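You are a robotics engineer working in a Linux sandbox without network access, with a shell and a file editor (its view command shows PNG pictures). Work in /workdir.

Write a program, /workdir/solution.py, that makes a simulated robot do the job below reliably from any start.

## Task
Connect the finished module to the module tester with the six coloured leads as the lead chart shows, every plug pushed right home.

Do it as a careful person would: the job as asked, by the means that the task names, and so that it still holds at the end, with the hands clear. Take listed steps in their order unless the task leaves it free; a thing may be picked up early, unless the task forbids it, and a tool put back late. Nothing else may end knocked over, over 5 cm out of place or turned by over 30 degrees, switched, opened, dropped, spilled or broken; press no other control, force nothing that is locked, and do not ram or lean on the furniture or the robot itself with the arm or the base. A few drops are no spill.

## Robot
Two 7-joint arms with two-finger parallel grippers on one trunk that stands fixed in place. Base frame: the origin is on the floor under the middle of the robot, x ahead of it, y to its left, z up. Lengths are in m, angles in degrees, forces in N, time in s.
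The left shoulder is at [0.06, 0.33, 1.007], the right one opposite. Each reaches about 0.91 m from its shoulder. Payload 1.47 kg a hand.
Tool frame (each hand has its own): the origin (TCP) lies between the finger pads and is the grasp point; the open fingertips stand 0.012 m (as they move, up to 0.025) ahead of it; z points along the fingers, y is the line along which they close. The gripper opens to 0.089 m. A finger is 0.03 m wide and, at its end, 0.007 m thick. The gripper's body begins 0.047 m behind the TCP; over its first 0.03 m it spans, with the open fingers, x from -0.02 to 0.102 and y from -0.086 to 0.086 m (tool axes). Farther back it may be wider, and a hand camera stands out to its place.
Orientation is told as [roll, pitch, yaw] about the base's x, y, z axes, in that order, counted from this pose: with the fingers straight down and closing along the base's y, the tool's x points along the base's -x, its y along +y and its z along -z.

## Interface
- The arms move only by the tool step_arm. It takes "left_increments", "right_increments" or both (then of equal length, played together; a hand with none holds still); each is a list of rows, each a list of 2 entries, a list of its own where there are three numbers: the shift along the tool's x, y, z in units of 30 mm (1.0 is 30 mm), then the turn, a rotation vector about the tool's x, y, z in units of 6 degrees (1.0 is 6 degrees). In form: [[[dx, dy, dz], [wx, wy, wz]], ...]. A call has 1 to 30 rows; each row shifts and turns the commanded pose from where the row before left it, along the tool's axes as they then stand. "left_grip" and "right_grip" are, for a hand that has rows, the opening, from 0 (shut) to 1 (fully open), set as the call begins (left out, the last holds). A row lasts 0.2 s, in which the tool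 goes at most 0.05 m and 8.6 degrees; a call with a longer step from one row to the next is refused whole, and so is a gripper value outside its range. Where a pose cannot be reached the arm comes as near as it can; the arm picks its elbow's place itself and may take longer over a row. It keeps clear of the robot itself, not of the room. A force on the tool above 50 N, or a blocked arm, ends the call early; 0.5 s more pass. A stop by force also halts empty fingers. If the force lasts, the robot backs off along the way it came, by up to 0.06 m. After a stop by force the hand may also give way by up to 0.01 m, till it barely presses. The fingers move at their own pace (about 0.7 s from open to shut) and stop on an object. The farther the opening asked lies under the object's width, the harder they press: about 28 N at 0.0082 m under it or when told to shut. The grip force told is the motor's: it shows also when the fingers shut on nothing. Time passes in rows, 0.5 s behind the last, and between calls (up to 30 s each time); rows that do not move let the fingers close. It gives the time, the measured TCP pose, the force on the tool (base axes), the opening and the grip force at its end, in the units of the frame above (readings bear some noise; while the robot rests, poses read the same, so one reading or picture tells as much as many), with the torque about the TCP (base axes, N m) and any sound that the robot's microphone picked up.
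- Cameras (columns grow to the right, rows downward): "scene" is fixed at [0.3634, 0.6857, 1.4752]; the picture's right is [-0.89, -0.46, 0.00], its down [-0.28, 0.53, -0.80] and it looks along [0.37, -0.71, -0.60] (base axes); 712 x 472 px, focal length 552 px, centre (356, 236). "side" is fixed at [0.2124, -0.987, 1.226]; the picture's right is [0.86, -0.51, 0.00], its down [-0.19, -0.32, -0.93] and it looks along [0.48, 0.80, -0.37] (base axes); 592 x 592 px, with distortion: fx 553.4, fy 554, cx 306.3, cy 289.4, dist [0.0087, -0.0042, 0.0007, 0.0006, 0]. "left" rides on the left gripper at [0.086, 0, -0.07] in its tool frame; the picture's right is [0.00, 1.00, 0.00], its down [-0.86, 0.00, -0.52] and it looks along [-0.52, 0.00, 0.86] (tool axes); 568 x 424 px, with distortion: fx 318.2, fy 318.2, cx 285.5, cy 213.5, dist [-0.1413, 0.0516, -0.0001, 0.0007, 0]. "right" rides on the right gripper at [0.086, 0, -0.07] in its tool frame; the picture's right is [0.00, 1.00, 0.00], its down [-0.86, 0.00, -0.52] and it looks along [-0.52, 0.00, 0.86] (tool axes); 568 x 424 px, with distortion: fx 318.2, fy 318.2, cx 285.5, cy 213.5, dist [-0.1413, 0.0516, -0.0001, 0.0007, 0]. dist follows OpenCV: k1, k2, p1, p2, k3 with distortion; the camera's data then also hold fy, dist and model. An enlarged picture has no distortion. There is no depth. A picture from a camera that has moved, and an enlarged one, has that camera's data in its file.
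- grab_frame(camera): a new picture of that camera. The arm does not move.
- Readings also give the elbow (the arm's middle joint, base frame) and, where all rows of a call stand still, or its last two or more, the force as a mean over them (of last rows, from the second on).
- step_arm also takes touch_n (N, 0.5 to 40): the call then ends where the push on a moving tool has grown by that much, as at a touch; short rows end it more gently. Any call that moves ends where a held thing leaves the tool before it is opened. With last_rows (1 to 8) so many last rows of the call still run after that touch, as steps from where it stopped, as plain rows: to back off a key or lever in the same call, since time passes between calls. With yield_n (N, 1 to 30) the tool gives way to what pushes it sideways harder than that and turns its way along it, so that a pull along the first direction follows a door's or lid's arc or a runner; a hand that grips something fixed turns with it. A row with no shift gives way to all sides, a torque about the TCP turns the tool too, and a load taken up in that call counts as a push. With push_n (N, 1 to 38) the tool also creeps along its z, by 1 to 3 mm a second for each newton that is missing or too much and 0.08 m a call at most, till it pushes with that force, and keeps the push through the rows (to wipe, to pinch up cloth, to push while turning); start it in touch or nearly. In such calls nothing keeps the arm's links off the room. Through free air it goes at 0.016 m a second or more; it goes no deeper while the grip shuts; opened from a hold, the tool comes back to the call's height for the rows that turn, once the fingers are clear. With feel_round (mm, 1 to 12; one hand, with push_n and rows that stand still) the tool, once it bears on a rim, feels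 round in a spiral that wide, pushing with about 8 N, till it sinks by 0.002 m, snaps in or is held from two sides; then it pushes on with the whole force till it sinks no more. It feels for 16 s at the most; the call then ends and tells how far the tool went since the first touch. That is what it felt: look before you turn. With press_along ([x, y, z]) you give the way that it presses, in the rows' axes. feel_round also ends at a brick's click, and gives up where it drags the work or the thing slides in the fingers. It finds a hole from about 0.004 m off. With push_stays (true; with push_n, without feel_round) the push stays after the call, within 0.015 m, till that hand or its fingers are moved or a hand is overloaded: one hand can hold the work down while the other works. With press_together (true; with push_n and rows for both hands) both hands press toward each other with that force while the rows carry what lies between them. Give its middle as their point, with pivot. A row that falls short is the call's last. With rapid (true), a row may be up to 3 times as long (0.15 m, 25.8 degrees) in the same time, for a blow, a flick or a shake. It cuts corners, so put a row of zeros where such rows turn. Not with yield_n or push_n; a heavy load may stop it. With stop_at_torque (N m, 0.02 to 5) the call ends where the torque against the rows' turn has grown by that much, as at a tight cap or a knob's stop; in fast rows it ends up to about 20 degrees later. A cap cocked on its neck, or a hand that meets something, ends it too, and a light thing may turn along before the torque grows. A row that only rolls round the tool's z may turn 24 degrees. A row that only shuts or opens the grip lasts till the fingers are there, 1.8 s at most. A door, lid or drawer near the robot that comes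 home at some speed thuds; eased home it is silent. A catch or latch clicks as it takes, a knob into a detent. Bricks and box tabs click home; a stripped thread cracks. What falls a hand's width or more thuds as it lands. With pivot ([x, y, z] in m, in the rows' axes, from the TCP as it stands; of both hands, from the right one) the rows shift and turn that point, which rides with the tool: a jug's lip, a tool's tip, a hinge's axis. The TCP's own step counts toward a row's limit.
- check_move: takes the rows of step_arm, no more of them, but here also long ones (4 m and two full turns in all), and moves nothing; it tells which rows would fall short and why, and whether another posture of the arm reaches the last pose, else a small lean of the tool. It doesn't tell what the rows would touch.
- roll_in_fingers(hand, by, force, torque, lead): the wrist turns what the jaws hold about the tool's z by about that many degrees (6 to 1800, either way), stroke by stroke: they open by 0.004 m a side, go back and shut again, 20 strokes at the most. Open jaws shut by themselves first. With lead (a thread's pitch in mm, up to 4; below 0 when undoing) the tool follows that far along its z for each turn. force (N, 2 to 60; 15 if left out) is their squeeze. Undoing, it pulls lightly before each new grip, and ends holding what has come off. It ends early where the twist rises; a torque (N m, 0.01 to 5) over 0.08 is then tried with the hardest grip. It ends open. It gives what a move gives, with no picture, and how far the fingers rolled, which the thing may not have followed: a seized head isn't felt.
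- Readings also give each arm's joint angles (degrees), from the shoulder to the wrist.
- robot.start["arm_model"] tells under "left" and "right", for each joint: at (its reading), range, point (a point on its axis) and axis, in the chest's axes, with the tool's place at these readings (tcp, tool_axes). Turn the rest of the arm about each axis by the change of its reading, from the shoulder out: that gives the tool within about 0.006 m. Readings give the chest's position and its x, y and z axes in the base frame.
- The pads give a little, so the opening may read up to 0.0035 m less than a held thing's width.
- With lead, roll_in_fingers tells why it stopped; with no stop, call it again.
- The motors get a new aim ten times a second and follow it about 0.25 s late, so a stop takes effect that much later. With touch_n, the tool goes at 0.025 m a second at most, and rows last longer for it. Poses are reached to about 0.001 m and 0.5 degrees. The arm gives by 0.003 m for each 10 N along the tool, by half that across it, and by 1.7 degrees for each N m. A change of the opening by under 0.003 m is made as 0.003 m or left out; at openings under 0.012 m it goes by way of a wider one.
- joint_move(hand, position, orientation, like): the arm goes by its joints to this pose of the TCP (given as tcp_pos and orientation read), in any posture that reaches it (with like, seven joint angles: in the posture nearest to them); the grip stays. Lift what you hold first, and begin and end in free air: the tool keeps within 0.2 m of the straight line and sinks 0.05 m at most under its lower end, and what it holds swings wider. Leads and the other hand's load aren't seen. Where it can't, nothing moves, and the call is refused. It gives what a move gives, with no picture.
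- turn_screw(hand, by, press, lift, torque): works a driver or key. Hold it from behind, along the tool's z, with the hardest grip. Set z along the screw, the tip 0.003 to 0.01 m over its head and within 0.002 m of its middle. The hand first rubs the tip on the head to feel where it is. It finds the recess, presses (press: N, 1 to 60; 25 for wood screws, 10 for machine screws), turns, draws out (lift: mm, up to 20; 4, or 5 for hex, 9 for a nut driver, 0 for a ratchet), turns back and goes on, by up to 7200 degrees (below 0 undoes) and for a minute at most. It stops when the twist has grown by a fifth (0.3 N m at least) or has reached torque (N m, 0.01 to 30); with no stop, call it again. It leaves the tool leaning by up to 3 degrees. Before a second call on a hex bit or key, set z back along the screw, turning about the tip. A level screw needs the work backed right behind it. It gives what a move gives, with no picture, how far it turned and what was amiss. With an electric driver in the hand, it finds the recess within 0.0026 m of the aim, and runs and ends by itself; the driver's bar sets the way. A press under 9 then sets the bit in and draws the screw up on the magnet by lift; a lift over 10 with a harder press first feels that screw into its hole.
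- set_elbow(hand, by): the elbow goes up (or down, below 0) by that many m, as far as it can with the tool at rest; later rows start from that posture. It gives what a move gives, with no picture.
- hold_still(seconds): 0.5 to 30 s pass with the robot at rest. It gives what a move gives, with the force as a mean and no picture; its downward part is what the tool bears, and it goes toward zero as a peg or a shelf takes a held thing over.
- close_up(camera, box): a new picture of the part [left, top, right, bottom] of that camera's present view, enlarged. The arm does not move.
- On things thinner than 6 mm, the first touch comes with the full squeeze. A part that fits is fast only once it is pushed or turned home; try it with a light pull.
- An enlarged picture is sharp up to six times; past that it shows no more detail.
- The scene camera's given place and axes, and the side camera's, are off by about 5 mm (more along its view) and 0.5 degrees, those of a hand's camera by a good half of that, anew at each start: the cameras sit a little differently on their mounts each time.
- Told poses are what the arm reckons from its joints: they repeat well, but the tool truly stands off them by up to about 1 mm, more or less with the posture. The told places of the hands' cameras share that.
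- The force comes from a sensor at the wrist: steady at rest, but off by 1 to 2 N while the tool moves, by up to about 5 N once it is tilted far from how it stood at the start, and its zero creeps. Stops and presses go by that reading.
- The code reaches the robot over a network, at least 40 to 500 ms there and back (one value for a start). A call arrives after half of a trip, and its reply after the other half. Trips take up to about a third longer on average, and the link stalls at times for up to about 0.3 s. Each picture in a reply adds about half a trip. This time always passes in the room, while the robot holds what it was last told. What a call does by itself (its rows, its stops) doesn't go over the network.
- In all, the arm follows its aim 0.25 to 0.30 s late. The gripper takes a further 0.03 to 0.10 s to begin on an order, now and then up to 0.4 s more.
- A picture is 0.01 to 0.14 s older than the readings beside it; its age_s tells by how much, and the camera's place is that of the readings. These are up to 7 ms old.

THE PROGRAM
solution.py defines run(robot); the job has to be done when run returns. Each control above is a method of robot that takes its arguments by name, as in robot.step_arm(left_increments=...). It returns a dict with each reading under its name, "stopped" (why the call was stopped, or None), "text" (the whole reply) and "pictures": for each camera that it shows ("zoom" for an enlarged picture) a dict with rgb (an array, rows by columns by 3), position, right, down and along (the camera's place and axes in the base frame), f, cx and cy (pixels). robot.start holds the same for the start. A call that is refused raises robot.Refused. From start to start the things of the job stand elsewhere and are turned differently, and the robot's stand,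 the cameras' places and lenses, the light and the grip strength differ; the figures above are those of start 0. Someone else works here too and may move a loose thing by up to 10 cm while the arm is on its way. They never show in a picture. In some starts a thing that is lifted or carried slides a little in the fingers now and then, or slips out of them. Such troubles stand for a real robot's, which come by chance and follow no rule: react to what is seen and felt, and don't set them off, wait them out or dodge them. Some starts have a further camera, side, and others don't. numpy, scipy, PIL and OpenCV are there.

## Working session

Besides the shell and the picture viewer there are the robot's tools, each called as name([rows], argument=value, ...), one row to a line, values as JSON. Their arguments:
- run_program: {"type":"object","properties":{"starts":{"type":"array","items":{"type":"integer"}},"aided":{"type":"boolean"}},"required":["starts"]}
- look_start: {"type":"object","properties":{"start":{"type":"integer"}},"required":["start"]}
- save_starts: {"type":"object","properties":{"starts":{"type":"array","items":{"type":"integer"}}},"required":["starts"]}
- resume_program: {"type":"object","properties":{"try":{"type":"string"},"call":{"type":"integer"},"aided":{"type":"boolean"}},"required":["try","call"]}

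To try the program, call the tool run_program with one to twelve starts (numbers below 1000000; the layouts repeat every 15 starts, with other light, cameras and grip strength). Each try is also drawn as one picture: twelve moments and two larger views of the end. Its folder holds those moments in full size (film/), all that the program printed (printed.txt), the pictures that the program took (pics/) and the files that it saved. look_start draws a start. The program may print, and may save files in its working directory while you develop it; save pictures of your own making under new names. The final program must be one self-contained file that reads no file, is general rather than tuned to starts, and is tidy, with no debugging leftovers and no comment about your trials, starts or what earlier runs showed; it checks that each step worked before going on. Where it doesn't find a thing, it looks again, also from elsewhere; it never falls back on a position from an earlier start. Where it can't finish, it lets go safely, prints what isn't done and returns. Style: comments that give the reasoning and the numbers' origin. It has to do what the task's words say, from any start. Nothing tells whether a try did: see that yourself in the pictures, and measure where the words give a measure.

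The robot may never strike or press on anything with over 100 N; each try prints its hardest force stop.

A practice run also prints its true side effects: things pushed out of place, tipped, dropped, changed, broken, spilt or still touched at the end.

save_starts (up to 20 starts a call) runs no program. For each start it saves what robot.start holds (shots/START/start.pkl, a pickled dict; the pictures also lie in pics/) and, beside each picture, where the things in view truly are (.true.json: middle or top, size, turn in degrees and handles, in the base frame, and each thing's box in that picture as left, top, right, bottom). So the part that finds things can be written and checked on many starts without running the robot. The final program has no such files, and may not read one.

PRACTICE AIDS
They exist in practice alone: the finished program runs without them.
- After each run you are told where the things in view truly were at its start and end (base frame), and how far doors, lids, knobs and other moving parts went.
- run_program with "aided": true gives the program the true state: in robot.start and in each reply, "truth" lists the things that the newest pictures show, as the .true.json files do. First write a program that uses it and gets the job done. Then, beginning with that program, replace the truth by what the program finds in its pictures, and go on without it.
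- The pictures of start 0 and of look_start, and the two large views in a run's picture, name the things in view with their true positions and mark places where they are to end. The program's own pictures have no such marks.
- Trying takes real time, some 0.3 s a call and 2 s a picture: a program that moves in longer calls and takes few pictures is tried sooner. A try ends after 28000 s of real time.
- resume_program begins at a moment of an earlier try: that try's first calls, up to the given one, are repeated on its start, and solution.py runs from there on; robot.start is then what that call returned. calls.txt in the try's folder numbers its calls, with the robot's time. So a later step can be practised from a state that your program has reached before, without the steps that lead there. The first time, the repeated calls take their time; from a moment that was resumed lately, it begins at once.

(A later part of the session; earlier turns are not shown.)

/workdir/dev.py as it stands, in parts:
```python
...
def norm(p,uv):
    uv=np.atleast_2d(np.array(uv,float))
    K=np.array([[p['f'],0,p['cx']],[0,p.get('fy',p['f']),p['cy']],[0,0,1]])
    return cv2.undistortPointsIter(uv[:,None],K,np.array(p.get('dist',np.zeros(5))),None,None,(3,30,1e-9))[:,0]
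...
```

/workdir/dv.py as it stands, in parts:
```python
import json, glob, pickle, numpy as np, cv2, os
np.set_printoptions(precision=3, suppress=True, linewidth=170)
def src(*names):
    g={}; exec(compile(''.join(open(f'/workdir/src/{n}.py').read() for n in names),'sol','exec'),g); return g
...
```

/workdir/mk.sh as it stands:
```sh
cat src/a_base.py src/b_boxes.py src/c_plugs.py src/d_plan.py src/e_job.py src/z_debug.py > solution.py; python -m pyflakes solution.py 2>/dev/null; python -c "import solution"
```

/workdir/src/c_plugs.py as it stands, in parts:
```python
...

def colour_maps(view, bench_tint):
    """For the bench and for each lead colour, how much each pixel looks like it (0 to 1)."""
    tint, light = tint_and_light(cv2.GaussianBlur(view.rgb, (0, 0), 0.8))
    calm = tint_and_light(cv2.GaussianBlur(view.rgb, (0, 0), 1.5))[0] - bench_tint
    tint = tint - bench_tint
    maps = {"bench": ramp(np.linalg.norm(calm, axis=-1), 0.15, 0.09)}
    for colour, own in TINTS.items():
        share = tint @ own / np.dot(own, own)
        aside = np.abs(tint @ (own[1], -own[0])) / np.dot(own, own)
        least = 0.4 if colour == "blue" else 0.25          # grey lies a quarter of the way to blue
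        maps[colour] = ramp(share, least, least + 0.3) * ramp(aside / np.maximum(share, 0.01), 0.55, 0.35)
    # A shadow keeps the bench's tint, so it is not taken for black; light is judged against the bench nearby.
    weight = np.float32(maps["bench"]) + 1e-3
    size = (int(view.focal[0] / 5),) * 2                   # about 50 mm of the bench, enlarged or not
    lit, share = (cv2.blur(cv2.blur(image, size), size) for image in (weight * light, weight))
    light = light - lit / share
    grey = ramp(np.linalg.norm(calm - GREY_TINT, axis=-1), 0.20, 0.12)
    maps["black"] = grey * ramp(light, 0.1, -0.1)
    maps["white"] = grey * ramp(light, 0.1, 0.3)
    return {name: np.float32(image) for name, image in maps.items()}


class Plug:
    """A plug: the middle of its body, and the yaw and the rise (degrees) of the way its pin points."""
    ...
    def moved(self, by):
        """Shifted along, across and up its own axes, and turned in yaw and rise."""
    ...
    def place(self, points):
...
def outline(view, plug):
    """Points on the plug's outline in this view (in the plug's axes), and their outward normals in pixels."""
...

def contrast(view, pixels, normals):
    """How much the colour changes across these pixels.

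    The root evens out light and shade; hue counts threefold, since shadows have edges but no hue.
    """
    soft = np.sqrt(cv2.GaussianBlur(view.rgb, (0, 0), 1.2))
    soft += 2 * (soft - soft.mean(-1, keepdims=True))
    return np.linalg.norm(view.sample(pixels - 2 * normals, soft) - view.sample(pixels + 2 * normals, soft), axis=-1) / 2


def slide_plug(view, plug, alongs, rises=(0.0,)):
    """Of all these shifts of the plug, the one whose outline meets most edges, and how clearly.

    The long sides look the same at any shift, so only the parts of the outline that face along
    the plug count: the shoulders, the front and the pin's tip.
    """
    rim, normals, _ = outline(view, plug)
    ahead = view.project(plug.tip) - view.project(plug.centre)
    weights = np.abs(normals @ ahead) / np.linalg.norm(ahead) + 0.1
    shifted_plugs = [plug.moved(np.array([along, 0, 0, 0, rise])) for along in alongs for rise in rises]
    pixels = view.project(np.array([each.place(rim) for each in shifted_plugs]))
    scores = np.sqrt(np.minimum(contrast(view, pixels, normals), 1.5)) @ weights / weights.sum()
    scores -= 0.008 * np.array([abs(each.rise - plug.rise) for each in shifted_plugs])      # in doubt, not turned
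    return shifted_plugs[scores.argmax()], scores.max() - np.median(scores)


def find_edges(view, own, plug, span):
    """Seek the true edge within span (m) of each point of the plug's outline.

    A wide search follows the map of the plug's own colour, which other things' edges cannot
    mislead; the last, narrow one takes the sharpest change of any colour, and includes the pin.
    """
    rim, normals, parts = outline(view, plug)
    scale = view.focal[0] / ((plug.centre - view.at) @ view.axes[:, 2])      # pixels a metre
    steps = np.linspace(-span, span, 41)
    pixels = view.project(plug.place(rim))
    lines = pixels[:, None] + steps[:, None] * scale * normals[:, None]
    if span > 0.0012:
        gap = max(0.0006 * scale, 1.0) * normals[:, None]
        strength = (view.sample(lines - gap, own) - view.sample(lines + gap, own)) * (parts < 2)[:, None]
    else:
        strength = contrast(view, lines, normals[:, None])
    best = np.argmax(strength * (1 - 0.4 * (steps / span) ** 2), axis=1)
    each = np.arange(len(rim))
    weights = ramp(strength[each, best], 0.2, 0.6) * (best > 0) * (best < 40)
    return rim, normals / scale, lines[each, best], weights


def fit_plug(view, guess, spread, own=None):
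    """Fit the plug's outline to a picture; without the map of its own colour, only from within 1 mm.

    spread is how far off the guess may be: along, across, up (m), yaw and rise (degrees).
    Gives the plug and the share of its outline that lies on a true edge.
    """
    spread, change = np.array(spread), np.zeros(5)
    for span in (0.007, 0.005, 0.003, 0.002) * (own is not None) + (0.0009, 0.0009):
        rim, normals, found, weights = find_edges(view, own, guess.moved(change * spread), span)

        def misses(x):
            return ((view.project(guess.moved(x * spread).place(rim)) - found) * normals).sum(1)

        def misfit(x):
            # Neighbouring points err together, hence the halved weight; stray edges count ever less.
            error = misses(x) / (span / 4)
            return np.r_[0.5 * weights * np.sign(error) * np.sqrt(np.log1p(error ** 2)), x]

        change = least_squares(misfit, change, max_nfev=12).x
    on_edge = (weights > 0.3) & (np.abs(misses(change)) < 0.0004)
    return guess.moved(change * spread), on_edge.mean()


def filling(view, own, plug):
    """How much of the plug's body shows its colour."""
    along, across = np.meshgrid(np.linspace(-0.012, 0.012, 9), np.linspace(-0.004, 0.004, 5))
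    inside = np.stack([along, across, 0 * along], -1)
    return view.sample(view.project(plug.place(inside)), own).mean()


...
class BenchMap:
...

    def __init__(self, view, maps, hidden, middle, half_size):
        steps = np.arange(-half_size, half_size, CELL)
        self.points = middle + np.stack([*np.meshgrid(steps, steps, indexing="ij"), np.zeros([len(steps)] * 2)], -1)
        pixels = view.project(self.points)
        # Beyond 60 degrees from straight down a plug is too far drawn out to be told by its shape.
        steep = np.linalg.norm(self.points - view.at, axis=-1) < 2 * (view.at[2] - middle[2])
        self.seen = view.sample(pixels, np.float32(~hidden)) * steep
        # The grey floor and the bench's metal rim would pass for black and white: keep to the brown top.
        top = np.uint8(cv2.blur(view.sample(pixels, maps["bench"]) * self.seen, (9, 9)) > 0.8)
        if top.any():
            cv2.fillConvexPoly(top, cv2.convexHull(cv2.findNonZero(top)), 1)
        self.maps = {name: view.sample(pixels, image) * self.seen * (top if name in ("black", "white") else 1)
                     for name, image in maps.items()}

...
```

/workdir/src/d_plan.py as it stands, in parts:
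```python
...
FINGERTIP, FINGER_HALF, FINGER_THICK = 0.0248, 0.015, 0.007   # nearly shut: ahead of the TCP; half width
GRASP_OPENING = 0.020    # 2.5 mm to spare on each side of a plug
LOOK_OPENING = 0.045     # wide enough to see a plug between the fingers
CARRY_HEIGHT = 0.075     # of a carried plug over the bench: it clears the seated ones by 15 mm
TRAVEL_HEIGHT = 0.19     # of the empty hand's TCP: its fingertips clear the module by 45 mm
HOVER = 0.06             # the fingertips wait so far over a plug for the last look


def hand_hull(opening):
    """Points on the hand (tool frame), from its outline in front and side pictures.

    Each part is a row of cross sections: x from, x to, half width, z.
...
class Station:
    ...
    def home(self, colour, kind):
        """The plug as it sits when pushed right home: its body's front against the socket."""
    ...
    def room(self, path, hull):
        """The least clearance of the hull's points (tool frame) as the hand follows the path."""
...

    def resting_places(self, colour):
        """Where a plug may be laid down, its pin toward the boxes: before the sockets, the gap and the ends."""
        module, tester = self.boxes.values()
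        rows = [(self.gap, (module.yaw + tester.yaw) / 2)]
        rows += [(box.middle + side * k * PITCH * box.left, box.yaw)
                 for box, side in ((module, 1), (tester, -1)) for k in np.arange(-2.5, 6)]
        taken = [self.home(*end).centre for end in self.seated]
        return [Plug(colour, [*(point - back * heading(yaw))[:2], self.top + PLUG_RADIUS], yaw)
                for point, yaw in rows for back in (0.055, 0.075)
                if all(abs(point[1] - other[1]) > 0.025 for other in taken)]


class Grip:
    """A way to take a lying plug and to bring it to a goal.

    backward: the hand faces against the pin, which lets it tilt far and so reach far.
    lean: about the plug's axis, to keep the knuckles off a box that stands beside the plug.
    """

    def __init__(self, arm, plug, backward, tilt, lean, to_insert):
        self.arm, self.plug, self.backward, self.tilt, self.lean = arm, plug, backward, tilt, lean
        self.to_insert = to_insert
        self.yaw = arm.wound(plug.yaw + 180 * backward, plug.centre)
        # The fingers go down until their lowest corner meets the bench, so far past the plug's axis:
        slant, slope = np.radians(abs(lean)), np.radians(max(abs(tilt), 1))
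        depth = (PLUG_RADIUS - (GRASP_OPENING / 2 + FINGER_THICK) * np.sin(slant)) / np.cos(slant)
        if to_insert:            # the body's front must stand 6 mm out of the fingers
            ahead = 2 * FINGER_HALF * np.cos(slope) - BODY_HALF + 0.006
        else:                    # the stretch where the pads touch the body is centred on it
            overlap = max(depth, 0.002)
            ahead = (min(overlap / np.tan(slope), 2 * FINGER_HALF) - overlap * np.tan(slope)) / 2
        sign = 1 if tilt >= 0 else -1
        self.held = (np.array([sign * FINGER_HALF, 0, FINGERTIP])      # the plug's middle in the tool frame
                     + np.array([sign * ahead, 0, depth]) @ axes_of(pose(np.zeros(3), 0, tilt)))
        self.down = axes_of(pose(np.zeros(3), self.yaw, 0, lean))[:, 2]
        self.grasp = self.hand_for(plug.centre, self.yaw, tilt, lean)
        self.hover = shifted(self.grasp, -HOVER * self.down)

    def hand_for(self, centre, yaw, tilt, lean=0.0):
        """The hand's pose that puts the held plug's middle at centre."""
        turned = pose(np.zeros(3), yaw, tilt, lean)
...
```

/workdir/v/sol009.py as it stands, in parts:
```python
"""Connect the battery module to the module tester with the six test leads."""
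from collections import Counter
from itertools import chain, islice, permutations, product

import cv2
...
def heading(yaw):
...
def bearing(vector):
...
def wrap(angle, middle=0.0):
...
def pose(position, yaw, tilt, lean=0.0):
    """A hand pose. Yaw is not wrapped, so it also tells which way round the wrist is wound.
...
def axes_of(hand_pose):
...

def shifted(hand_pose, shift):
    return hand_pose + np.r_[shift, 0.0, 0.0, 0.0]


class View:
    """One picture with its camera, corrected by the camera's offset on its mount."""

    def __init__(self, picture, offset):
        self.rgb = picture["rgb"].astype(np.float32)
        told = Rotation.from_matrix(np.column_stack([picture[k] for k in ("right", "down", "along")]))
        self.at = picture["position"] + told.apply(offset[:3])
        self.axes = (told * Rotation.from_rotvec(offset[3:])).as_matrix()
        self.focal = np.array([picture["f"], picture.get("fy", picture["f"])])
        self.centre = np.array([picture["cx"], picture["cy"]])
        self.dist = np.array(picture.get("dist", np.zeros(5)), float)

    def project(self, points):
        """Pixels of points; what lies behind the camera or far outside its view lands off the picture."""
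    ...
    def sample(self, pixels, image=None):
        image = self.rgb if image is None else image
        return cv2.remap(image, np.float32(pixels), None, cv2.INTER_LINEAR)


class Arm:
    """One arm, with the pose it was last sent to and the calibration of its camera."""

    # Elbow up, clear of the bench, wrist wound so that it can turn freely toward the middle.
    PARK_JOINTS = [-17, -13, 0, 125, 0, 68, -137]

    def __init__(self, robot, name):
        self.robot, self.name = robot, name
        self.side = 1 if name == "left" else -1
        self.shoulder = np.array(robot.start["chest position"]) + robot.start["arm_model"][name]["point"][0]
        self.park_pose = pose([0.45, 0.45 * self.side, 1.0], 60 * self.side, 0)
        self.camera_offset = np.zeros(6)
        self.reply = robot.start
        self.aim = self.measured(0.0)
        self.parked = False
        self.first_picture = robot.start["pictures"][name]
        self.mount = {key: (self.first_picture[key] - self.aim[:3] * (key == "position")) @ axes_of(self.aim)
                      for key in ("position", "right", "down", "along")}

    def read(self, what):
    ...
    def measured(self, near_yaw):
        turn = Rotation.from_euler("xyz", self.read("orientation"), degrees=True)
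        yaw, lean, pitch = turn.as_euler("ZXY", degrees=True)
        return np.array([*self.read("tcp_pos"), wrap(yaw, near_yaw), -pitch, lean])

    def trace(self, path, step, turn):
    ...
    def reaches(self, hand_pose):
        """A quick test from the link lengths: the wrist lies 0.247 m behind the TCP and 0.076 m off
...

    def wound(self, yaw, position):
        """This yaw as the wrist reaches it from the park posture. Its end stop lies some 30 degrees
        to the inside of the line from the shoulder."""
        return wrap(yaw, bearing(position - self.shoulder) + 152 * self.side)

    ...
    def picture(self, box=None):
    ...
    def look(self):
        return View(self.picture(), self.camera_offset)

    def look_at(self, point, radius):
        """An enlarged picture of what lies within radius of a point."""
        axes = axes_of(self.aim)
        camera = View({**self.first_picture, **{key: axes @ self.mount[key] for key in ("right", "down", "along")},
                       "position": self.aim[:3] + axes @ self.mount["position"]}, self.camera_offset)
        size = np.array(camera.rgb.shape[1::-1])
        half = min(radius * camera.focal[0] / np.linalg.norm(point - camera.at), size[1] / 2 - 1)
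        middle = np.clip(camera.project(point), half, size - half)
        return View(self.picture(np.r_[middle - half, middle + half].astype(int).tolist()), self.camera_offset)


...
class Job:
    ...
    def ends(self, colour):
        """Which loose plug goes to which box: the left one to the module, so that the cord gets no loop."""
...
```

View /workdir/v/m.png

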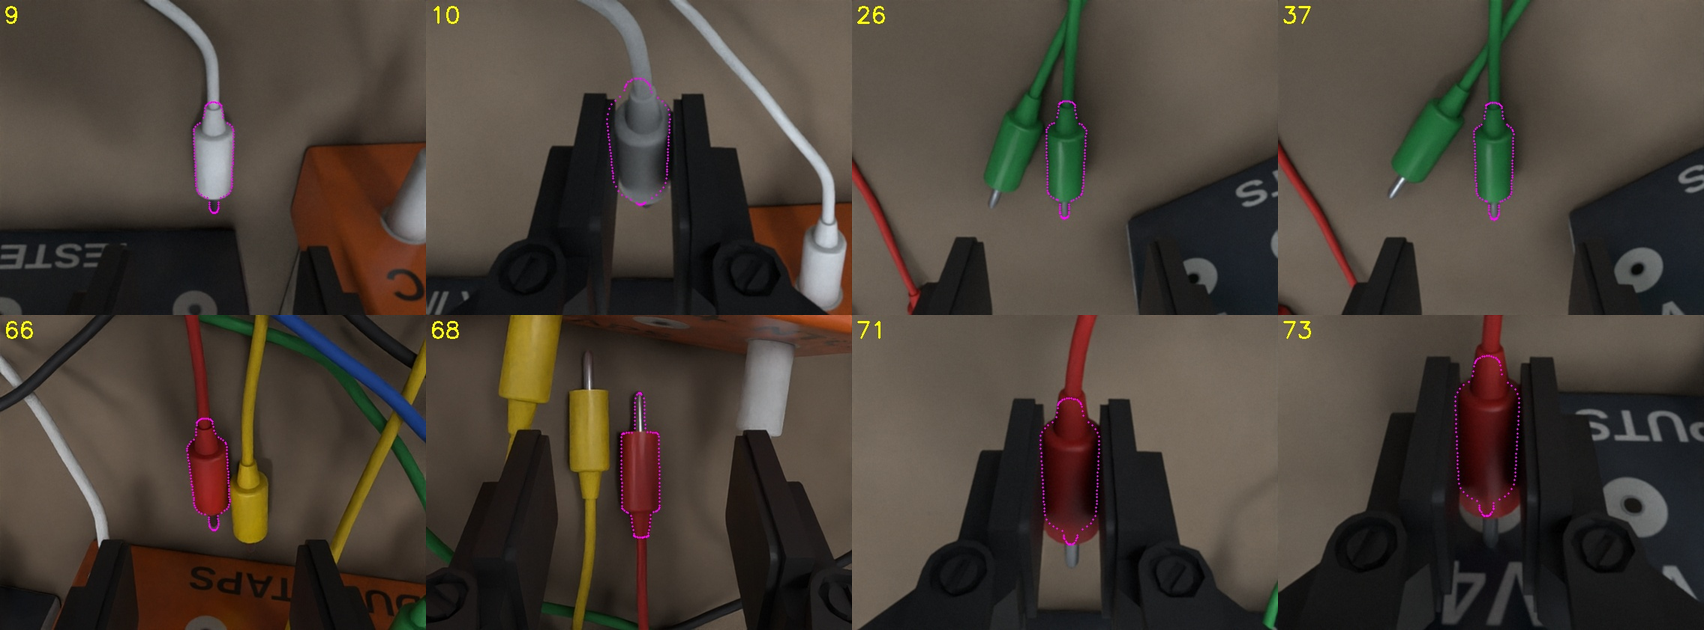

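```bash
cd /workdir; python lg.py runs/009_start2 458 480 | cut -c1-330; python lg.py runs/009_start2 553 565 | cut -c1-600; python lg.py runs/009_start2 1044 1100 | cut -c1-520;  python lg.py runs/009_start4 1177 1200 | cut -c1-700; awk '$2>1205' runs/009_start4/calls.txt | head -20 | paste -sd' '; awk '$2>590 && $2<618' runs/009_start2/calls.txt | paste -sd' '
```

```text
458s green [ 0.651 -0.285] -36 -> [0.599 0.036] right fwd 10 0 | hover [0.81 0.681 0.912 0.711] moved [ 0.238 -0.404 -0.649] -1 rise 1.0 fill 1.0 | [d26] | width 0.0 | TROUBLE the green plug was not gripped cleanly
470s green [ 0.651 -0.285] -38 -> [0.599 0.036] right fwd 10 0 | hover [0.829 0.591 0.904 0.711] moved [ 0.338 -0.12 0.026] -2 rise 0.8 fill 1.0 | [d27] | width 0.0 | TROUBLE the green plug was not gripped cleanly
480s green [ 0.651 -0.285] -39 -> [0.599 0.036] right fwd 10 0 | hover [0.778 0.609 0.877 0.702] moved [0.277 0.786 0.143] -1 rise 1.0 fill 1.0 | [d28] | width 0.0 | TROUBLE the green plug was not gripped cleanly
553s green [ 0.65 -0.29] -39 -> [0.599 0.036] right fwd 10 0 | hover [0.886 0.728 0.763 0.638] moved [ 0.165 -0.021 -0.131] -1 rise 1.0 fill 1.0 | [d36] | width 0.0 | TROUBLE the green plug was not gripped cleanly
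562s green [ 0.65 -0.29] -40 -> [0.599 0.036] right fwd 10 0 | hover [0.788 0.638 0.877 0.693] moved [ 0.581 0.458 -0.13 ] 0 rise 0.9 fill 1.0 | [d37] | touch 2.2 True | width 0.015 | laid -0.9 False | seen green [ 0.643 -0.254 0.746] -64 1.16 1.0 | seen green [0.603 0.039 0.746] 19 1.16 0.9 | TROUBLE the right arm cannot be parked: it found no way there; nothing moved
1044s red [0.601 0.031] 5 -> module left fwd 10 -7 | hover [0.745 0.675] moved [ 0.941 -2.058 -0.191] 4 rise -3.4 fill 0.96 | [d66] | width 0.0 | TROUBLE the red plug was not gripped cleanly
1056s red [0.602 0.029] 9 -> [0.593 0.226] left back -50 7 | hover [0.898 0.602] moved [-0.17 -3.028 0.993] 2 rise -3.2 fill 1.0 | [d67] | TROUBLE the red plug needs another grip
1066s red [0.602 0.026] 11 -> [0.579 0.035] left back -30 12 | hover [0.786 0.619] moved [-1.317 -0.17 -0.978] 1 rise -0.9 fill 1.0 | [d68] | width 0.0 | TROUBLE the red plug was not gripped cleanly
1077s red [0.601 0.026] 11 -> [0.593 0.226] left back -30 12 | hover [0.81 0.616] moved [ 2.19 -0.582 1.35 ] 0 rise -3.4 fill 1.0 | [d69] | TROUBLE the red plug needs another grip | seen red [ 0.504 -0.232 0.746] -70 1.16 0.97 | seen red [ 0.505 -0.234 0.747] -71 1.16 1.0 | seen red [0.604 0.03 0.747] 11 1.15 0.93
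1099s red [ 0.505 -0.234] -71 -> tester right fwd 10 0 | hover [0.746 0.652] moved [ 1.554 -0.623 0.06 ] -2 rise 3.0 fill 1.0 | [d70] | touch 1.3 True | width 0.015 | in hand [ 5.253 0.66 -0.752] rise 5.5 yaw -0.1 clear 0.22 q 0.69 0.015 | [d71] | [d72] | pushed: short [9.55 1.23 0.079] went [0.0005, -0.0011, -0.0001] heard None | [d73] | laid -0.9 False | TROUBLE the red plug did not go into the tester | seen red [ 0.552 -0.276 0.747] -32 1.16 1.0 | seen red [ 0.553 -0.275 0.746] -33 1.16 1.0 | seen red [0.586 0.0
1177s red [ 0.561 -0.239] -17 -> tester right fwd 10 0 | hover [0.946 0.684] moved [ 0.424 -0.001 -0.407] 0 rise 0.8 fill 1.0 | [d87] | touch 1.2 True | width 0.0148 | in hand [ 0.751 0.735 -0.18 ] rise -5.1 yaw 0.2 clear 0.22 q 0.6 0.0148 | [d88] | [d89] | pushed: short [-3.311 2.225 -0.92 ] went [0.0183, -0.0053, 0.0019] heard snap | [d90] | seat red gap -0.32 clear 0.3 q 0.34 | [d91] | TROUBLE the right arm did not get there (out of reach) | TROUBLE the right arm did not get there (out of reach) | TROUBLE the right arm did not get there (out of reach) | TROUBLE the right arm did not get there (out of reach) | TROUBLE the right arm did not get there (out of reach) | TROUBLE the right arm d
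591 1206.7 s step_arm 592 1206.8 s close_up 593 1208.0 s step_arm 594 1209.5 s step_arm 595 1210.7 s step_arm 596 1210.8 s close_up 597 1213.0 s step_arm 598 1214.0 s step_arm 599 1215.1 s step_arm 600 1216.1 s step_arm 601 1217.1 s step_arm 602 1218.1 s step_arm 603 1219.0 s step_arm 604 1219.8 s step_arm 605 1220.6 s step_arm 606 1221.4 s step_arm 607 1222.2 s step_arm 608 1223.1 s step_arm 609 1223.9 s step_arm 610 1224.7 s step_arm
335 592.8 s step_arm 336 595.7 s step_arm 337 597.3 s step_arm 338 598.4 s step_arm 339 599.6 s step_arm 340 603.6 s step_arm 341 603.7 s grab_frame 342 606.8 s step_arm 343 606.9 s grab_frame 344 611.3 s step_arm 345 612.6 s step_arm 346 615.8 s joint_move 347 615.9 s check_move
```

```bash
cd /workdir; cat > solution.py <<'E'
def run(robot):
    r=robot.start
    print(r['text'][:1500])
    for n in ('left','right'): print([(j,) for j in r['arm_model'][n]['range']] if 'arm_model' in r else '')
E
```

```text
(no output)
```

resume_program(try="009_start4", call=597)

```text
start 4: the program ran to its end; ended at 1357 s after 0 calls; force stops 0; side effects: none; picture: runs/012_start4/film.png
truly, at the start (base frame, m): black test lead middle [0.609, 0.154, 0.743]; black test plug middle [0.639, 0.029, 0.747], turned -179.0 degrees; black test plug middle [0.583, 0.028, 0.747], turned -179.0 degrees; blue test lead middle [0.597, 0.326, 0.743]; blue test plug middle [0.689, 0.416, 0.747], turned -58.0 degrees; blue test plug middle [0.718, 0.369, 0.747], turned -58.0 degrees; green test lead middle [0.697, -0.378, 0.743]; green test plug middle [0.819, -0.338, 0.747], turned -84.0 degrees; green test plug middle [0.824, -0.393, 0.747], turned -84.0 degrees; yellow test lead middle [0.68, 0.325, 0.747]; yellow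 test plug middle [0.803, 0.359, 0.747], turned -89.0 degrees; yellow test plug middle [0.804, 0.304, 0.747], turned -89.0 degrees; red test lead middle [0.723, -0.455, 0.743]; red test plug middle [0.851, -0.446, 0.747], turned -99.0 degrees; red test plug middle [0.842, -0.501, 0.747], turned -99.0 degrees; white test lead middle [0.604, -0.248, 0.743]
truly, at the end (base frame, m): black test lead middle [0.566, 0.056, 0.763]; black test plug middle [0.655, 0.206, 0.785], turned -88.0 degrees; black test plug middle [0.658, -0.092, 0.785], turned -100.0 degrees; blue test lead middle [0.596, 0.327, 0.743]; blue test plug middle [0.689, 0.416, 0.747], turned -58.0 degrees; blue test plug middle [0.718, 0.369, 0.748], turned -58.0 degrees; green test lead middle [0.513, -0.056, 0.75]; green test plug middle [0.569, 0.115, 0.748], turned -47.0 degrees; green test plug middle [0.644, -0.166, 0.785], turned -100.0 degrees; yellow test lead middle [0.68, 0.324, 0.747]; yellow test plug middle [0.805, 0.358, 0.748], turned -85.0 degrees; yellow test plug middle [0.804, 0.303, 0.748], turned -89.0 degrees; red test lead middle [0.723, -0.455, 0.743]; red test plug middle [0.851, -0.445, 0.747], turned -98.0 degrees; red test plug middle [0.842, -0.501, 0.748], turned -99.0 degrees; white test lead middle [0.542, -0.012, 0.754]
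clock: 1357.0
left_tcp_pos: [0.4497, 0.4497, 0.9998]
left_orientation: [-0.1, -0.1, 60.0]
left_ft_force: [0.6, -0.7, 0.3]
left_mean force: [0.49, -0.55, 0.25]
left_ft_torque: [0.09, 0.09, 0.01]
left_width: 0.0888
left_grasp_force: 0.1
left_joint angles: [-17.0, -13.1, -0.1, 125.3, -0.1, 67.6, -137.0]
left_elbow: [0.0451, 0.3258, 1.3039]
right_tcp_pos: [0.4643, -0.0498, 0.9768]
right_orientation: [-10.0, -28.1, 35.9]
right_ft_force: [-0.8, -0.5, -0.2]
right_mean force: [-0.93, -0.19, -0.14]
right_ft_torque: [0.05, -0.11, 0.01]
right_width: 0.0888
right_grasp_force: 0.0
right_joint angles: [-109.6, 13.7, 147.4, 137.3, -36.3, 30.8, -148.9]
right_elbow: [0.0782, -0.3641, 1.302]
right joints allow a turn about the tool's z of: [330.0, -30.0]
chest position: [0.0, -0.0, 1.0069]
chest axes: [[1.0, 0.0, 0.0], [0.0, 1.0, 0.0], [0.0, 0.0, 1.0]]
[([-175.0, 175.0],), ([-116.0, 118.0],), ([-175.0, 175.0],), ([-3.0, 181.0],), ([-175.0, 175.0],), ([-95.0, 178.0],), ([-175.0, 175.0],)]
[([-175.0, 175.0],), ([-116.0, 118.0],), ([-175.0, 175.0],), ([-3.0, 181.0],), ([-175.0, 175.0],), ([-95.0, 178.0],), ([-175.0, 175.0],)]
```

```bash
cd /workdir; mkdir -p old; cp -r src old/src009; python - <<'E'
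import re
p='src/c_plugs.py'; s=open(p).read()
a=s.index('def slide_plug'); b=s.index('def find_edges')
s=s[:a]+'''def slide_plug(view, plug, alongs, acrosses=(0.0,), rises=(0.0,)):
    """Of all these shifts and turns of the plug, the one whose outline meets most edges.

    The long sides look much the same at any shift, so the parts of the outline that face along
    the plug count most: the shoulders, the front and the pin's tip.
    """
    ahead = view.project(plug.tip) - view.project(plug.centre)
    shifts = np.array([(along, across, 0.0) for along in alongs for across in acrosses]) @ plug.axes.T
    best = []
    for rise in rises:
        turned = plug.moved(np.array([0, 0, 0, 0, rise]))
        rim, normals, _ = outline(view, turned)
        weights = np.abs(normals @ ahead) / np.linalg.norm(ahead) + 0.2
        pixels = view.project(turned.place(rim) + shifts[:, None])
        scores = np.sqrt(np.minimum(contrast(view, pixels, normals), 1.5)) @ weights / weights.sum()
        best.append((scores.max() - 0.002 * abs(rise),         # in doubt, not turned
                     Plug(plug.colour, plug.centre + shifts[scores.argmax()], plug.yaw, turned.rise)))
    return max(best, key=lambda each: each[0])[1]


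'''+s[b:]
a=s.index('def fit_plug'); b=s.index('def filling')
s=s[:a]+'''def fit_plug(views, guess, spread, rough=True):
    """Fit the plug's outline to one or more pictures, from a rough guess or from within 1 mm.

    spread is how far off the guess may be: along, across, up (m), yaw and rise (degrees).
    Gives the plug and the share of its outline that lies on a true edge.
    """
    spread, change = np.array(spread), np.zeros(5)
    for span in (0.007, 0.005, 0.003, 0.002) * rough + (0.0009, 0.0009):
        edges = [find_edges(view, guess.moved(change * spread), span) for view in views]
        weights = np.concatenate([each[3] for each in edges])

        def misses(x):
            plug = guess.moved(x * spread)
            return np.concatenate([((view.project(plug.place(rim)) - found) * normals).sum(1)
                                   for view, (rim, normals, found, _) in zip(views, edges)])

        def misfit(x):
            # Neighbouring points err together, hence the halved weight; stray edges count ever less.
            error = misses(x) / (span / 4)
            return np.r_[0.5 * weights * np.sign(error) * np.sqrt(np.log1p(error ** 2)), x]

        change = least_squares(misfit, change, max_nfev=12).x
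    on_edge = (weights > 0.3) & (np.abs(misses(change)) < 0.0004)
    return guess.moved(change * spread), on_edge.mean()


'''+s[b:]
s=s.replace('def find_edges(view, own, plug, span):','def find_edges(view, plug, span):')
s=s.replace('''        gap = max(0.0006 * scale, 1.0) * normals[:, None]
''','''        gap, own = max(0.0006 * scale, 1.0) * normals[:, None], view.colours[plug.colour]
''')
s=s.replace('def filling(view, own, plug):','def filling(view, plug):').replace('view.project(plug.place(inside)), own)','view.project(plug.place(inside)), view.colours[plug.colour])')
s=s.replace('def __init__(self, view, maps, hidden, middle, half_size):','def __init__(self, view, hidden, middle, half_size):')
s=s.replace('view.sample(pixels, maps["bench"]) * self.seen','view.sample(pixels, view.colours["bench"]) * self.seen').replace('for name, image in maps.items()}\n\n    def shows','for name, image in view.colours.items()}\n\n    def shows')
a=s.index('def contrast'); b=s.index('def slide_plug')
s=s[:a]+'''def contrast(view, pixels, normals):
    """How much the colour changes across these pixels."""
    inside, outside = (view.sample(pixels + side * normals, view.soft) for side in (-2, 2))
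    return np.linalg.norm(inside - outside, axis=-1) / 2


'''+s[b:]
open(p,'w').write(s)

p='src/a_base.py'; s=open(p).read()
s=s.replace('''    def __init__(self, picture, offset):
        self.rgb = picture["rgb"].astype(np.float32)
''','''    def __init__(self, picture, offset, bench_tint=None):
        self.rgb, self.bench_tint = picture["rgb"].astype(np.float32), bench_tint
''')
s=s.replace('''        return cv2.remap(image, np.float32(pixels), None, cv2.INTER_LINEAR)
''','''        return cv2.remap(image, np.float32(pixels), None, cv2.INTER_LINEAR)

    @cached_property
    def colours(self):
        return colour_maps(self)

    @cached_property
    def soft(self):
        """The picture for finding edges: the root evens out light and shade, and hue counts
        threefold, since shadows have edges but no hue."""
        soft = np.sqrt(cv2.GaussianBlur(self.rgb, (0, 0), 1.2))
        return soft + 2 * (soft - soft.mean(-1, keepdims=True))
''')
s=s.replace('from collections import Counter\n','from collections import Counter\nfrom functools import cached_property\n')
s=s.replace('''        self.camera_offset = np.zeros(6)
''','''        self.camera_offset = np.zeros(6)
        self.bench_tint = None                     # as this arm's camera sees it
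''')
s=s.replace('return View(self.picture(), self.camera_offset)','return View(self.picture(), self.camera_offset, self.bench_tint)')
s=s.replace('''        return View(self.picture(np.r_[middle - half, middle + half].astype(int).tolist()), self.camera_offset)''','''        box = np.r_[middle - half, middle + half].astype(int).tolist()
        return View(self.picture(box), self.camera_offset, self.bench_tint)''')
s=s.replace('''def shifted(hand_pose, shift):''','''def pose_from(position, turn, near_yaw):
    """The hand pose that is turned so from the one with the fingers straight down."""
    yaw, lean, pitch = turn.as_euler("ZXY", degrees=True)
    return pose(position, wrap(yaw, near_yaw), -pitch, lean)


def shifted(hand_pose, shift):''')
s=s.replace('''        turn = Rotation.from_euler("xyz", self.read("orientation"), degrees=True)
        yaw, lean, pitch = turn.as_euler("ZXY", degrees=True)
        return np.array([*self.read("tcp_pos"), wrap(yaw, near_yaw), -pitch, lean])
''','''        turn = Rotation.from_euler("xyz", self.read("orientation"), degrees=True)
        return pose_from(self.read("tcp_pos"), turn, near_yaw)
''')
s=s.replace('''    def wound(self, yaw, position):''','''    def drawn_in(self, hand_pose):
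        """The pose, moved toward the shoulder as far as is needed to bring it within reach."""
        inward = -heading(bearing(hand_pose[:3] - self.shoulder))
        nearer = (shifted(hand_pose, step * inward) for step in np.arange(0, 0.3, 0.01))
        return next(filter(self.reaches, nearer), hand_pose)

    def wound(self, yaw, position):''')
open(p,'w').write(s)
p='src/c_plugs.py'; s=open(p).read()
s=s.replace('def colour_maps(view, bench_tint):','def colour_maps(view):').replace('[0] - bench_tint\n    tint = tint - bench_tint','[0] - view.bench_tint\n    tint = tint - view.bench_tint')
open(p,'w').write(s)

p='src/d_plan.py'; s=open(p).read()
s=s.replace('''GRASP_OPENING = 0.020    # 2.5 mm to spare on each side of a plug
''','')
s=s.replace('''HOVER = 0.06             # the fingertips wait so far over a plug for the last look
''','''HOVER = 0.06             # the fingertips wait so far over a plug for the last look

# Where the fingers may take a plug -> its thickness there. "rear" leaves the body's front free to go
# into a socket; "cone" and "pin" serve where something lies or stands too near the body.
HOLDS = {"rear": 2 * PLUG_RADIUS, "body": 2 * PLUG_RADIUS, "cone": 0.007, "pin": 0.004}
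''')
a=s.index('    def resting_places')
s=s[:a]+'''    def resting_places(self, colour):
        """Where a plug may be laid down, its pin toward the boxes: before the sockets, the gap and the ends.

        At 75 mm from the fronts the knuckles stay clear however the cord swings the plug round. It
        must not lie under the cord of a seated plug, nor where its own lead's will be.
        """
        module, tester = self.boxes.values()
        row = np.array([self.gap] + [box.middle + side * k * PITCH * box.left
                                     for box, side in ((module, 1), (tester, -1)) for k in np.arange(-2.5, 6)])
        taken = [self.home(*end).centre for end in self.seated | {(colour, kind) for kind in self.boxes}]
        return [Plug(colour, [row[abs(row[:, 1] - y) < 0.06, 0].min() - 0.075, y, self.top + PLUG_RADIUS], 0.0)
                for y in row[:, 1] if all(abs(y - other[1]) > 0.025 for other in taken)]


class Grip:
    """A way to take a plug and to bring it to a goal.

    backward: the hand faces against the pin, which lets it tilt far and so reach far.
    tilt: counted from the plug, whose cord may hold its tail up or down.
    lean: about the plug's axis, to keep the knuckles off a box that stands beside the plug.
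    """

    def __init__(self, arm, plug, hold, backward, tilt, lean):
        self.arm, self.plug, self.hold, self.backward, self.tilt, self.lean = arm, plug, hold, backward, tilt, lean
        self.thickness = HOLDS[hold]
        self.opening = max(self.thickness + 0.005, 0.012)
        self.yaw = arm.wound(plug.yaw + 180 * backward, plug.centre)
        # The fingers go down until their lowest corner meets the bench, so far past the plug's axis:
        slant, slope = np.radians(abs(lean)), np.radians(max(abs(tilt), 1))
        depth = (PLUG_RADIUS - (self.opening / 2 + FINGER_THICK) * np.sin(slant)) / np.cos(slant)
        # The plug's middle lies so far from that corner, toward the pad's other corner:
        sign = 1 if tilt >= 0 else -1
        if hold == "rear":       # the body's front stands 6 mm out of the fingers
            ahead = 2 * FINGER_HALF * np.cos(slope) - BODY_HALF + 0.006
        elif hold == "body":     # the stretch where the pads touch the body is centred on it
            overlap = max(depth, 0.002)
            ahead = (min(overlap / np.tan(slope), 2 * FINGER_HALF) - overlap * np.tan(slope)) / 2
        else:                    # the pads pass 4 mm from the body's end
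            ahead = FINGER_HALF + sign * (1 if backward == (hold == "pin") else -1) * (FINGER_HALF + BODY_HALF + 0.004)
        self.held = (np.array([sign * FINGER_HALF, 0, FINGERTIP])      # the plug's middle in the tool frame
                     + np.array([sign * ahead, 0, depth]) @ axes_of(pose(np.zeros(3), 0, tilt)))
        turn = Rotation.from_matrix(plug.axes) * Rotation.from_euler("ZXY", [180 * backward, lean, -tilt], degrees=True)
        axes = turn.as_matrix() @ FINGERS_DOWN
        self.grasp = pose_from(plug.centre - axes @ self.held, turn, self.yaw)
        down = axes[2, 1] * axes[:, 1] - UP                            # the steepest way along the pads
        self.down = down / np.linalg.norm(down)
        self.hover = shifted(self.grasp, -HOVER * self.down)

    def note(self, plug):
        """Take over how this plug sits in the hand as it stands."""
        axes = axes_of(self.arm.aim)
        self.held = (plug.centre - self.arm.aim[:3]) @ axes
        x, _, z = (-1 if self.backward else 1) * plug.along @ axes
        self.tilt = np.degrees(np.arctan2(z, -x))

    def hand_for(self, centre, yaw, tilt, lean=0.0):
        """The hand's pose that puts the held plug's middle at centre."""
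        turned = pose(np.zeros(3), yaw, tilt, lean)
        return shifted(turned, centre - axes_of(turned) @ self.held)

    def hand_at(self, goal, shift=0.0):
        return self.hand_for(goal.centre + shift, self.yaw + wrap(goal.yaw - self.plug.yaw), self.tilt)

    def hull(self):
        """The shut hand with the plug in it."""
        along = heading(180 * self.backward) @ axes_of(pose(np.zeros(3), 0, self.tilt))
        return np.vstack([hand_hull(self.thickness), self.held + np.outer([-0.025, BODY_HALF, PIN_TIP], along)])

    def is_clear(self, station, neighbours, margin):
        """Whether the hand gets down to the plug without meeting a solid or landing on another loose plug."""
        half = self.opening / 2 + FINGER_THICK
        tips = np.array([(x, y, FINGERTIP) for x in np.linspace(-FINGER_HALF, FINGER_HALF, 7)
                         for y in np.linspace(-half, half, 7)]) @ axes_of(self.grasp).T + self.grasp[:3]
        bodies = [other.centre + s * other.along for other in neighbours for s in np.linspace(-0.012, 0.009, 6)]
        return (all(np.linalg.norm((tips - point)[:, :2], axis=1).min() > 0.004 + margin for point in bodies)
                and station.room([self.hover, self.grasp], hand_hull(self.opening)) > margin
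                and station.room([self.hover], hand_hull(LOOK_OPENING)) > margin)

    def side_view(self, station):
        """A pose that looks at the plug as the hover does, but from round its axis; None if there is no room."""
        for lean in sorted((self.lean + more for more in (24, -24)), key=abs) + [self.lean + 14, self.lean - 14]:
            other = Grip(self.arm, self.plug, self.hold, self.backward, self.tilt, lean)
            at = shifted(other.hover, -0.02 * other.down)
            if self.arm.reaches(at) and station.room([at, self.hover], hand_hull(LOOK_OPENING)) > 0.003:
                return at
        return None

    def carry(self, station, goal):
        """The way from the grasp to the goal, or None: up as the fingers came, back to the lane, along it, and on."""
        height = station.top + CARRY_HEIGHT
        raised = self.plug.centre + self.down * (height - self.plug.centre[2]) / self.down[2]
        back = max((goal.centre[0] - station.lane) / goal.along[0], 0.095 if self.hold == "rear" else 0.0)
        lift = (height - goal.centre[2]) * UP
        over = self.hand_at(goal, lift - back * goal.along)
        if self.hold == "rear":
            over[4] -= 18                    # the pin dips, so that the camera sees the plug against the bench
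            end = [over, self.hand_at(goal, -0.036 * goal.along), self.hand_at(goal)]
        else:
            end = [over, self.hand_at(goal, lift), self.hand_at(goal)]
        # On a long way the plug leads its cord along the lane; else the cord's stiff loop would be
        # pushed over the bench's edge and draw the other plug after it.
        way = goal.centre[1] - raised[1]
        turn = wrap(75 * np.sign(way) - self.plug.yaw)
        leads = self.hold != "rear" and abs(way) > 0.15 and abs(turn) < 125
        for share in (1.0, 0.6, 0.3) * int(leads) + (0.0,):
            path = [shifted(self.grasp, raised - self.plug.centre)]
            if share or raised[0] > station.lane + 0.03:
                stops = [raised[1]] + [goal.centre[1] - 0.07 * np.sign(way)] * bool(share)
                path += [self.hand_for([station.lane, y, height], self.yaw + share * turn, self.tilt, lean)
                         for y, lean in zip(stops, (self.lean, 0.0))]
            path += end
            if (all(self.arm.reaches(at) and abs(self.arm.wound(at[3], at[:3]) - at[3]) < 1 for at in path)
                    and station.room(path[:-1], self.hull()) > 0.005
                    and station.room(path[-2:], hand_hull(self.opening)) > 0.002):
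                return path
        return None


def grips(station, arms, plug, holds, neighbours=(), margin=0.004):
    """The grips that are in reach and clear of everything, the firmest first."""
    forward, backward = (10, 0, -10, 20), (0, 10, -10, -20, -30, -40, -50)
    found = []
    for arm, hold in product(arms, holds):
        if hold == "rear":
            ways, leans = [(False, tilt) for tilt in (4, 10, 16)], (0, 7)
        else:
            ways = [(turned, tilt) for turned, tilts in enumerate((forward, backward)) for tilt in tilts
                    if hold == "body" or abs(tilt) <= 10]
            leans = (0, 7, 12, 16, 20, 23, 26, 29)
        for turned, tilt in ways:
            options = (Grip(arm, plug, hold, bool(turned), tilt, side * lean) for lean in leans for side in (1, -1))
            found += islice((g for g in options if arm.reaches(g.grasp) and arm.reaches(g.hover)
                             and g.is_clear(station, neighbours, margin)), 1)
    # Only a hand that faces backward can turn a plug's pin toward the middle as far as it likes.
    return sorted(found, key=lambda g: 2 * abs(g.lean) + 0.3 * abs(g.tilt) - 15 * g.backward
                  + 60 * (g.hold in ("cone", "pin")) + 20 * abs(g.arm.shoulder[1] - plug.centre[1]))
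'''
open(p,'w').write(s)
E
cat t7.py | head -60
```

```text
from dv import *
import time
globals().update(src('a_base','b_boxes','c_plugs','d_plan'))
class R: start=pickle.load(open('shots/0/start.pkl','rb'))
arms=[Arm(R,'left'),Arm(R,'right')]
L=pickle.load(open('layouts.pkl','rb'))
for s,(boxes,pl) in L.items():
    st=Station(*[Box(k,*v) for k,v in boxes.items()]); out=[]; t=time.time()
    for c in CHART:
        ps=[Plug(c,*p) for p in pl[c]]
        if s==11 and c=='black': ps[1].yaw-=180; ps[1]=Plug(c,ps[1].centre,ps[1].yaw)
        if (ps[0].centre-ps[1].centre)@ps[0].axes[:,1]<0: ps=ps[::-1]
        txt=c[:3]
        for p,k in zip(ps,('module','tester')):
            inner=(c in('blue','yellow') and k=='tester') or (c in('green','red') and k=='module')
            g=None
            if not inner: g=next((g for g in grips(st,arms,p,True) if g.gets_to(st,st.home(c,k))),None)
            if g: txt+=f' {g.arm.name[0].upper()}!'; continue
            y=st.gap[1] if inner else st.home(c,k).centre[1]
            gs=grips(st,arms,p,False); goals=sorted(st.resting_places(c),key=lambda q:abs(q.centre[1]-y))[:6]
            r=next(((g,q) for q in goals for g in gs if g.gets_to(st,q)),None)
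            if r: g,q=r; txt+=f' {g.arm.name[0]}{"b" if g.backward else "f"}{g.tilt}/{abs(g.lean)}'+(f'@{(q.centre[1]-y)*1000:.0f}' if abs(q.centre[1]-y)>.015 else '')
            else: txt+=f' NONE({len(gs)})'
        out.append(txt)
    print(s,' | '.join(out),f'{time.time()-t:.0f}s')
```

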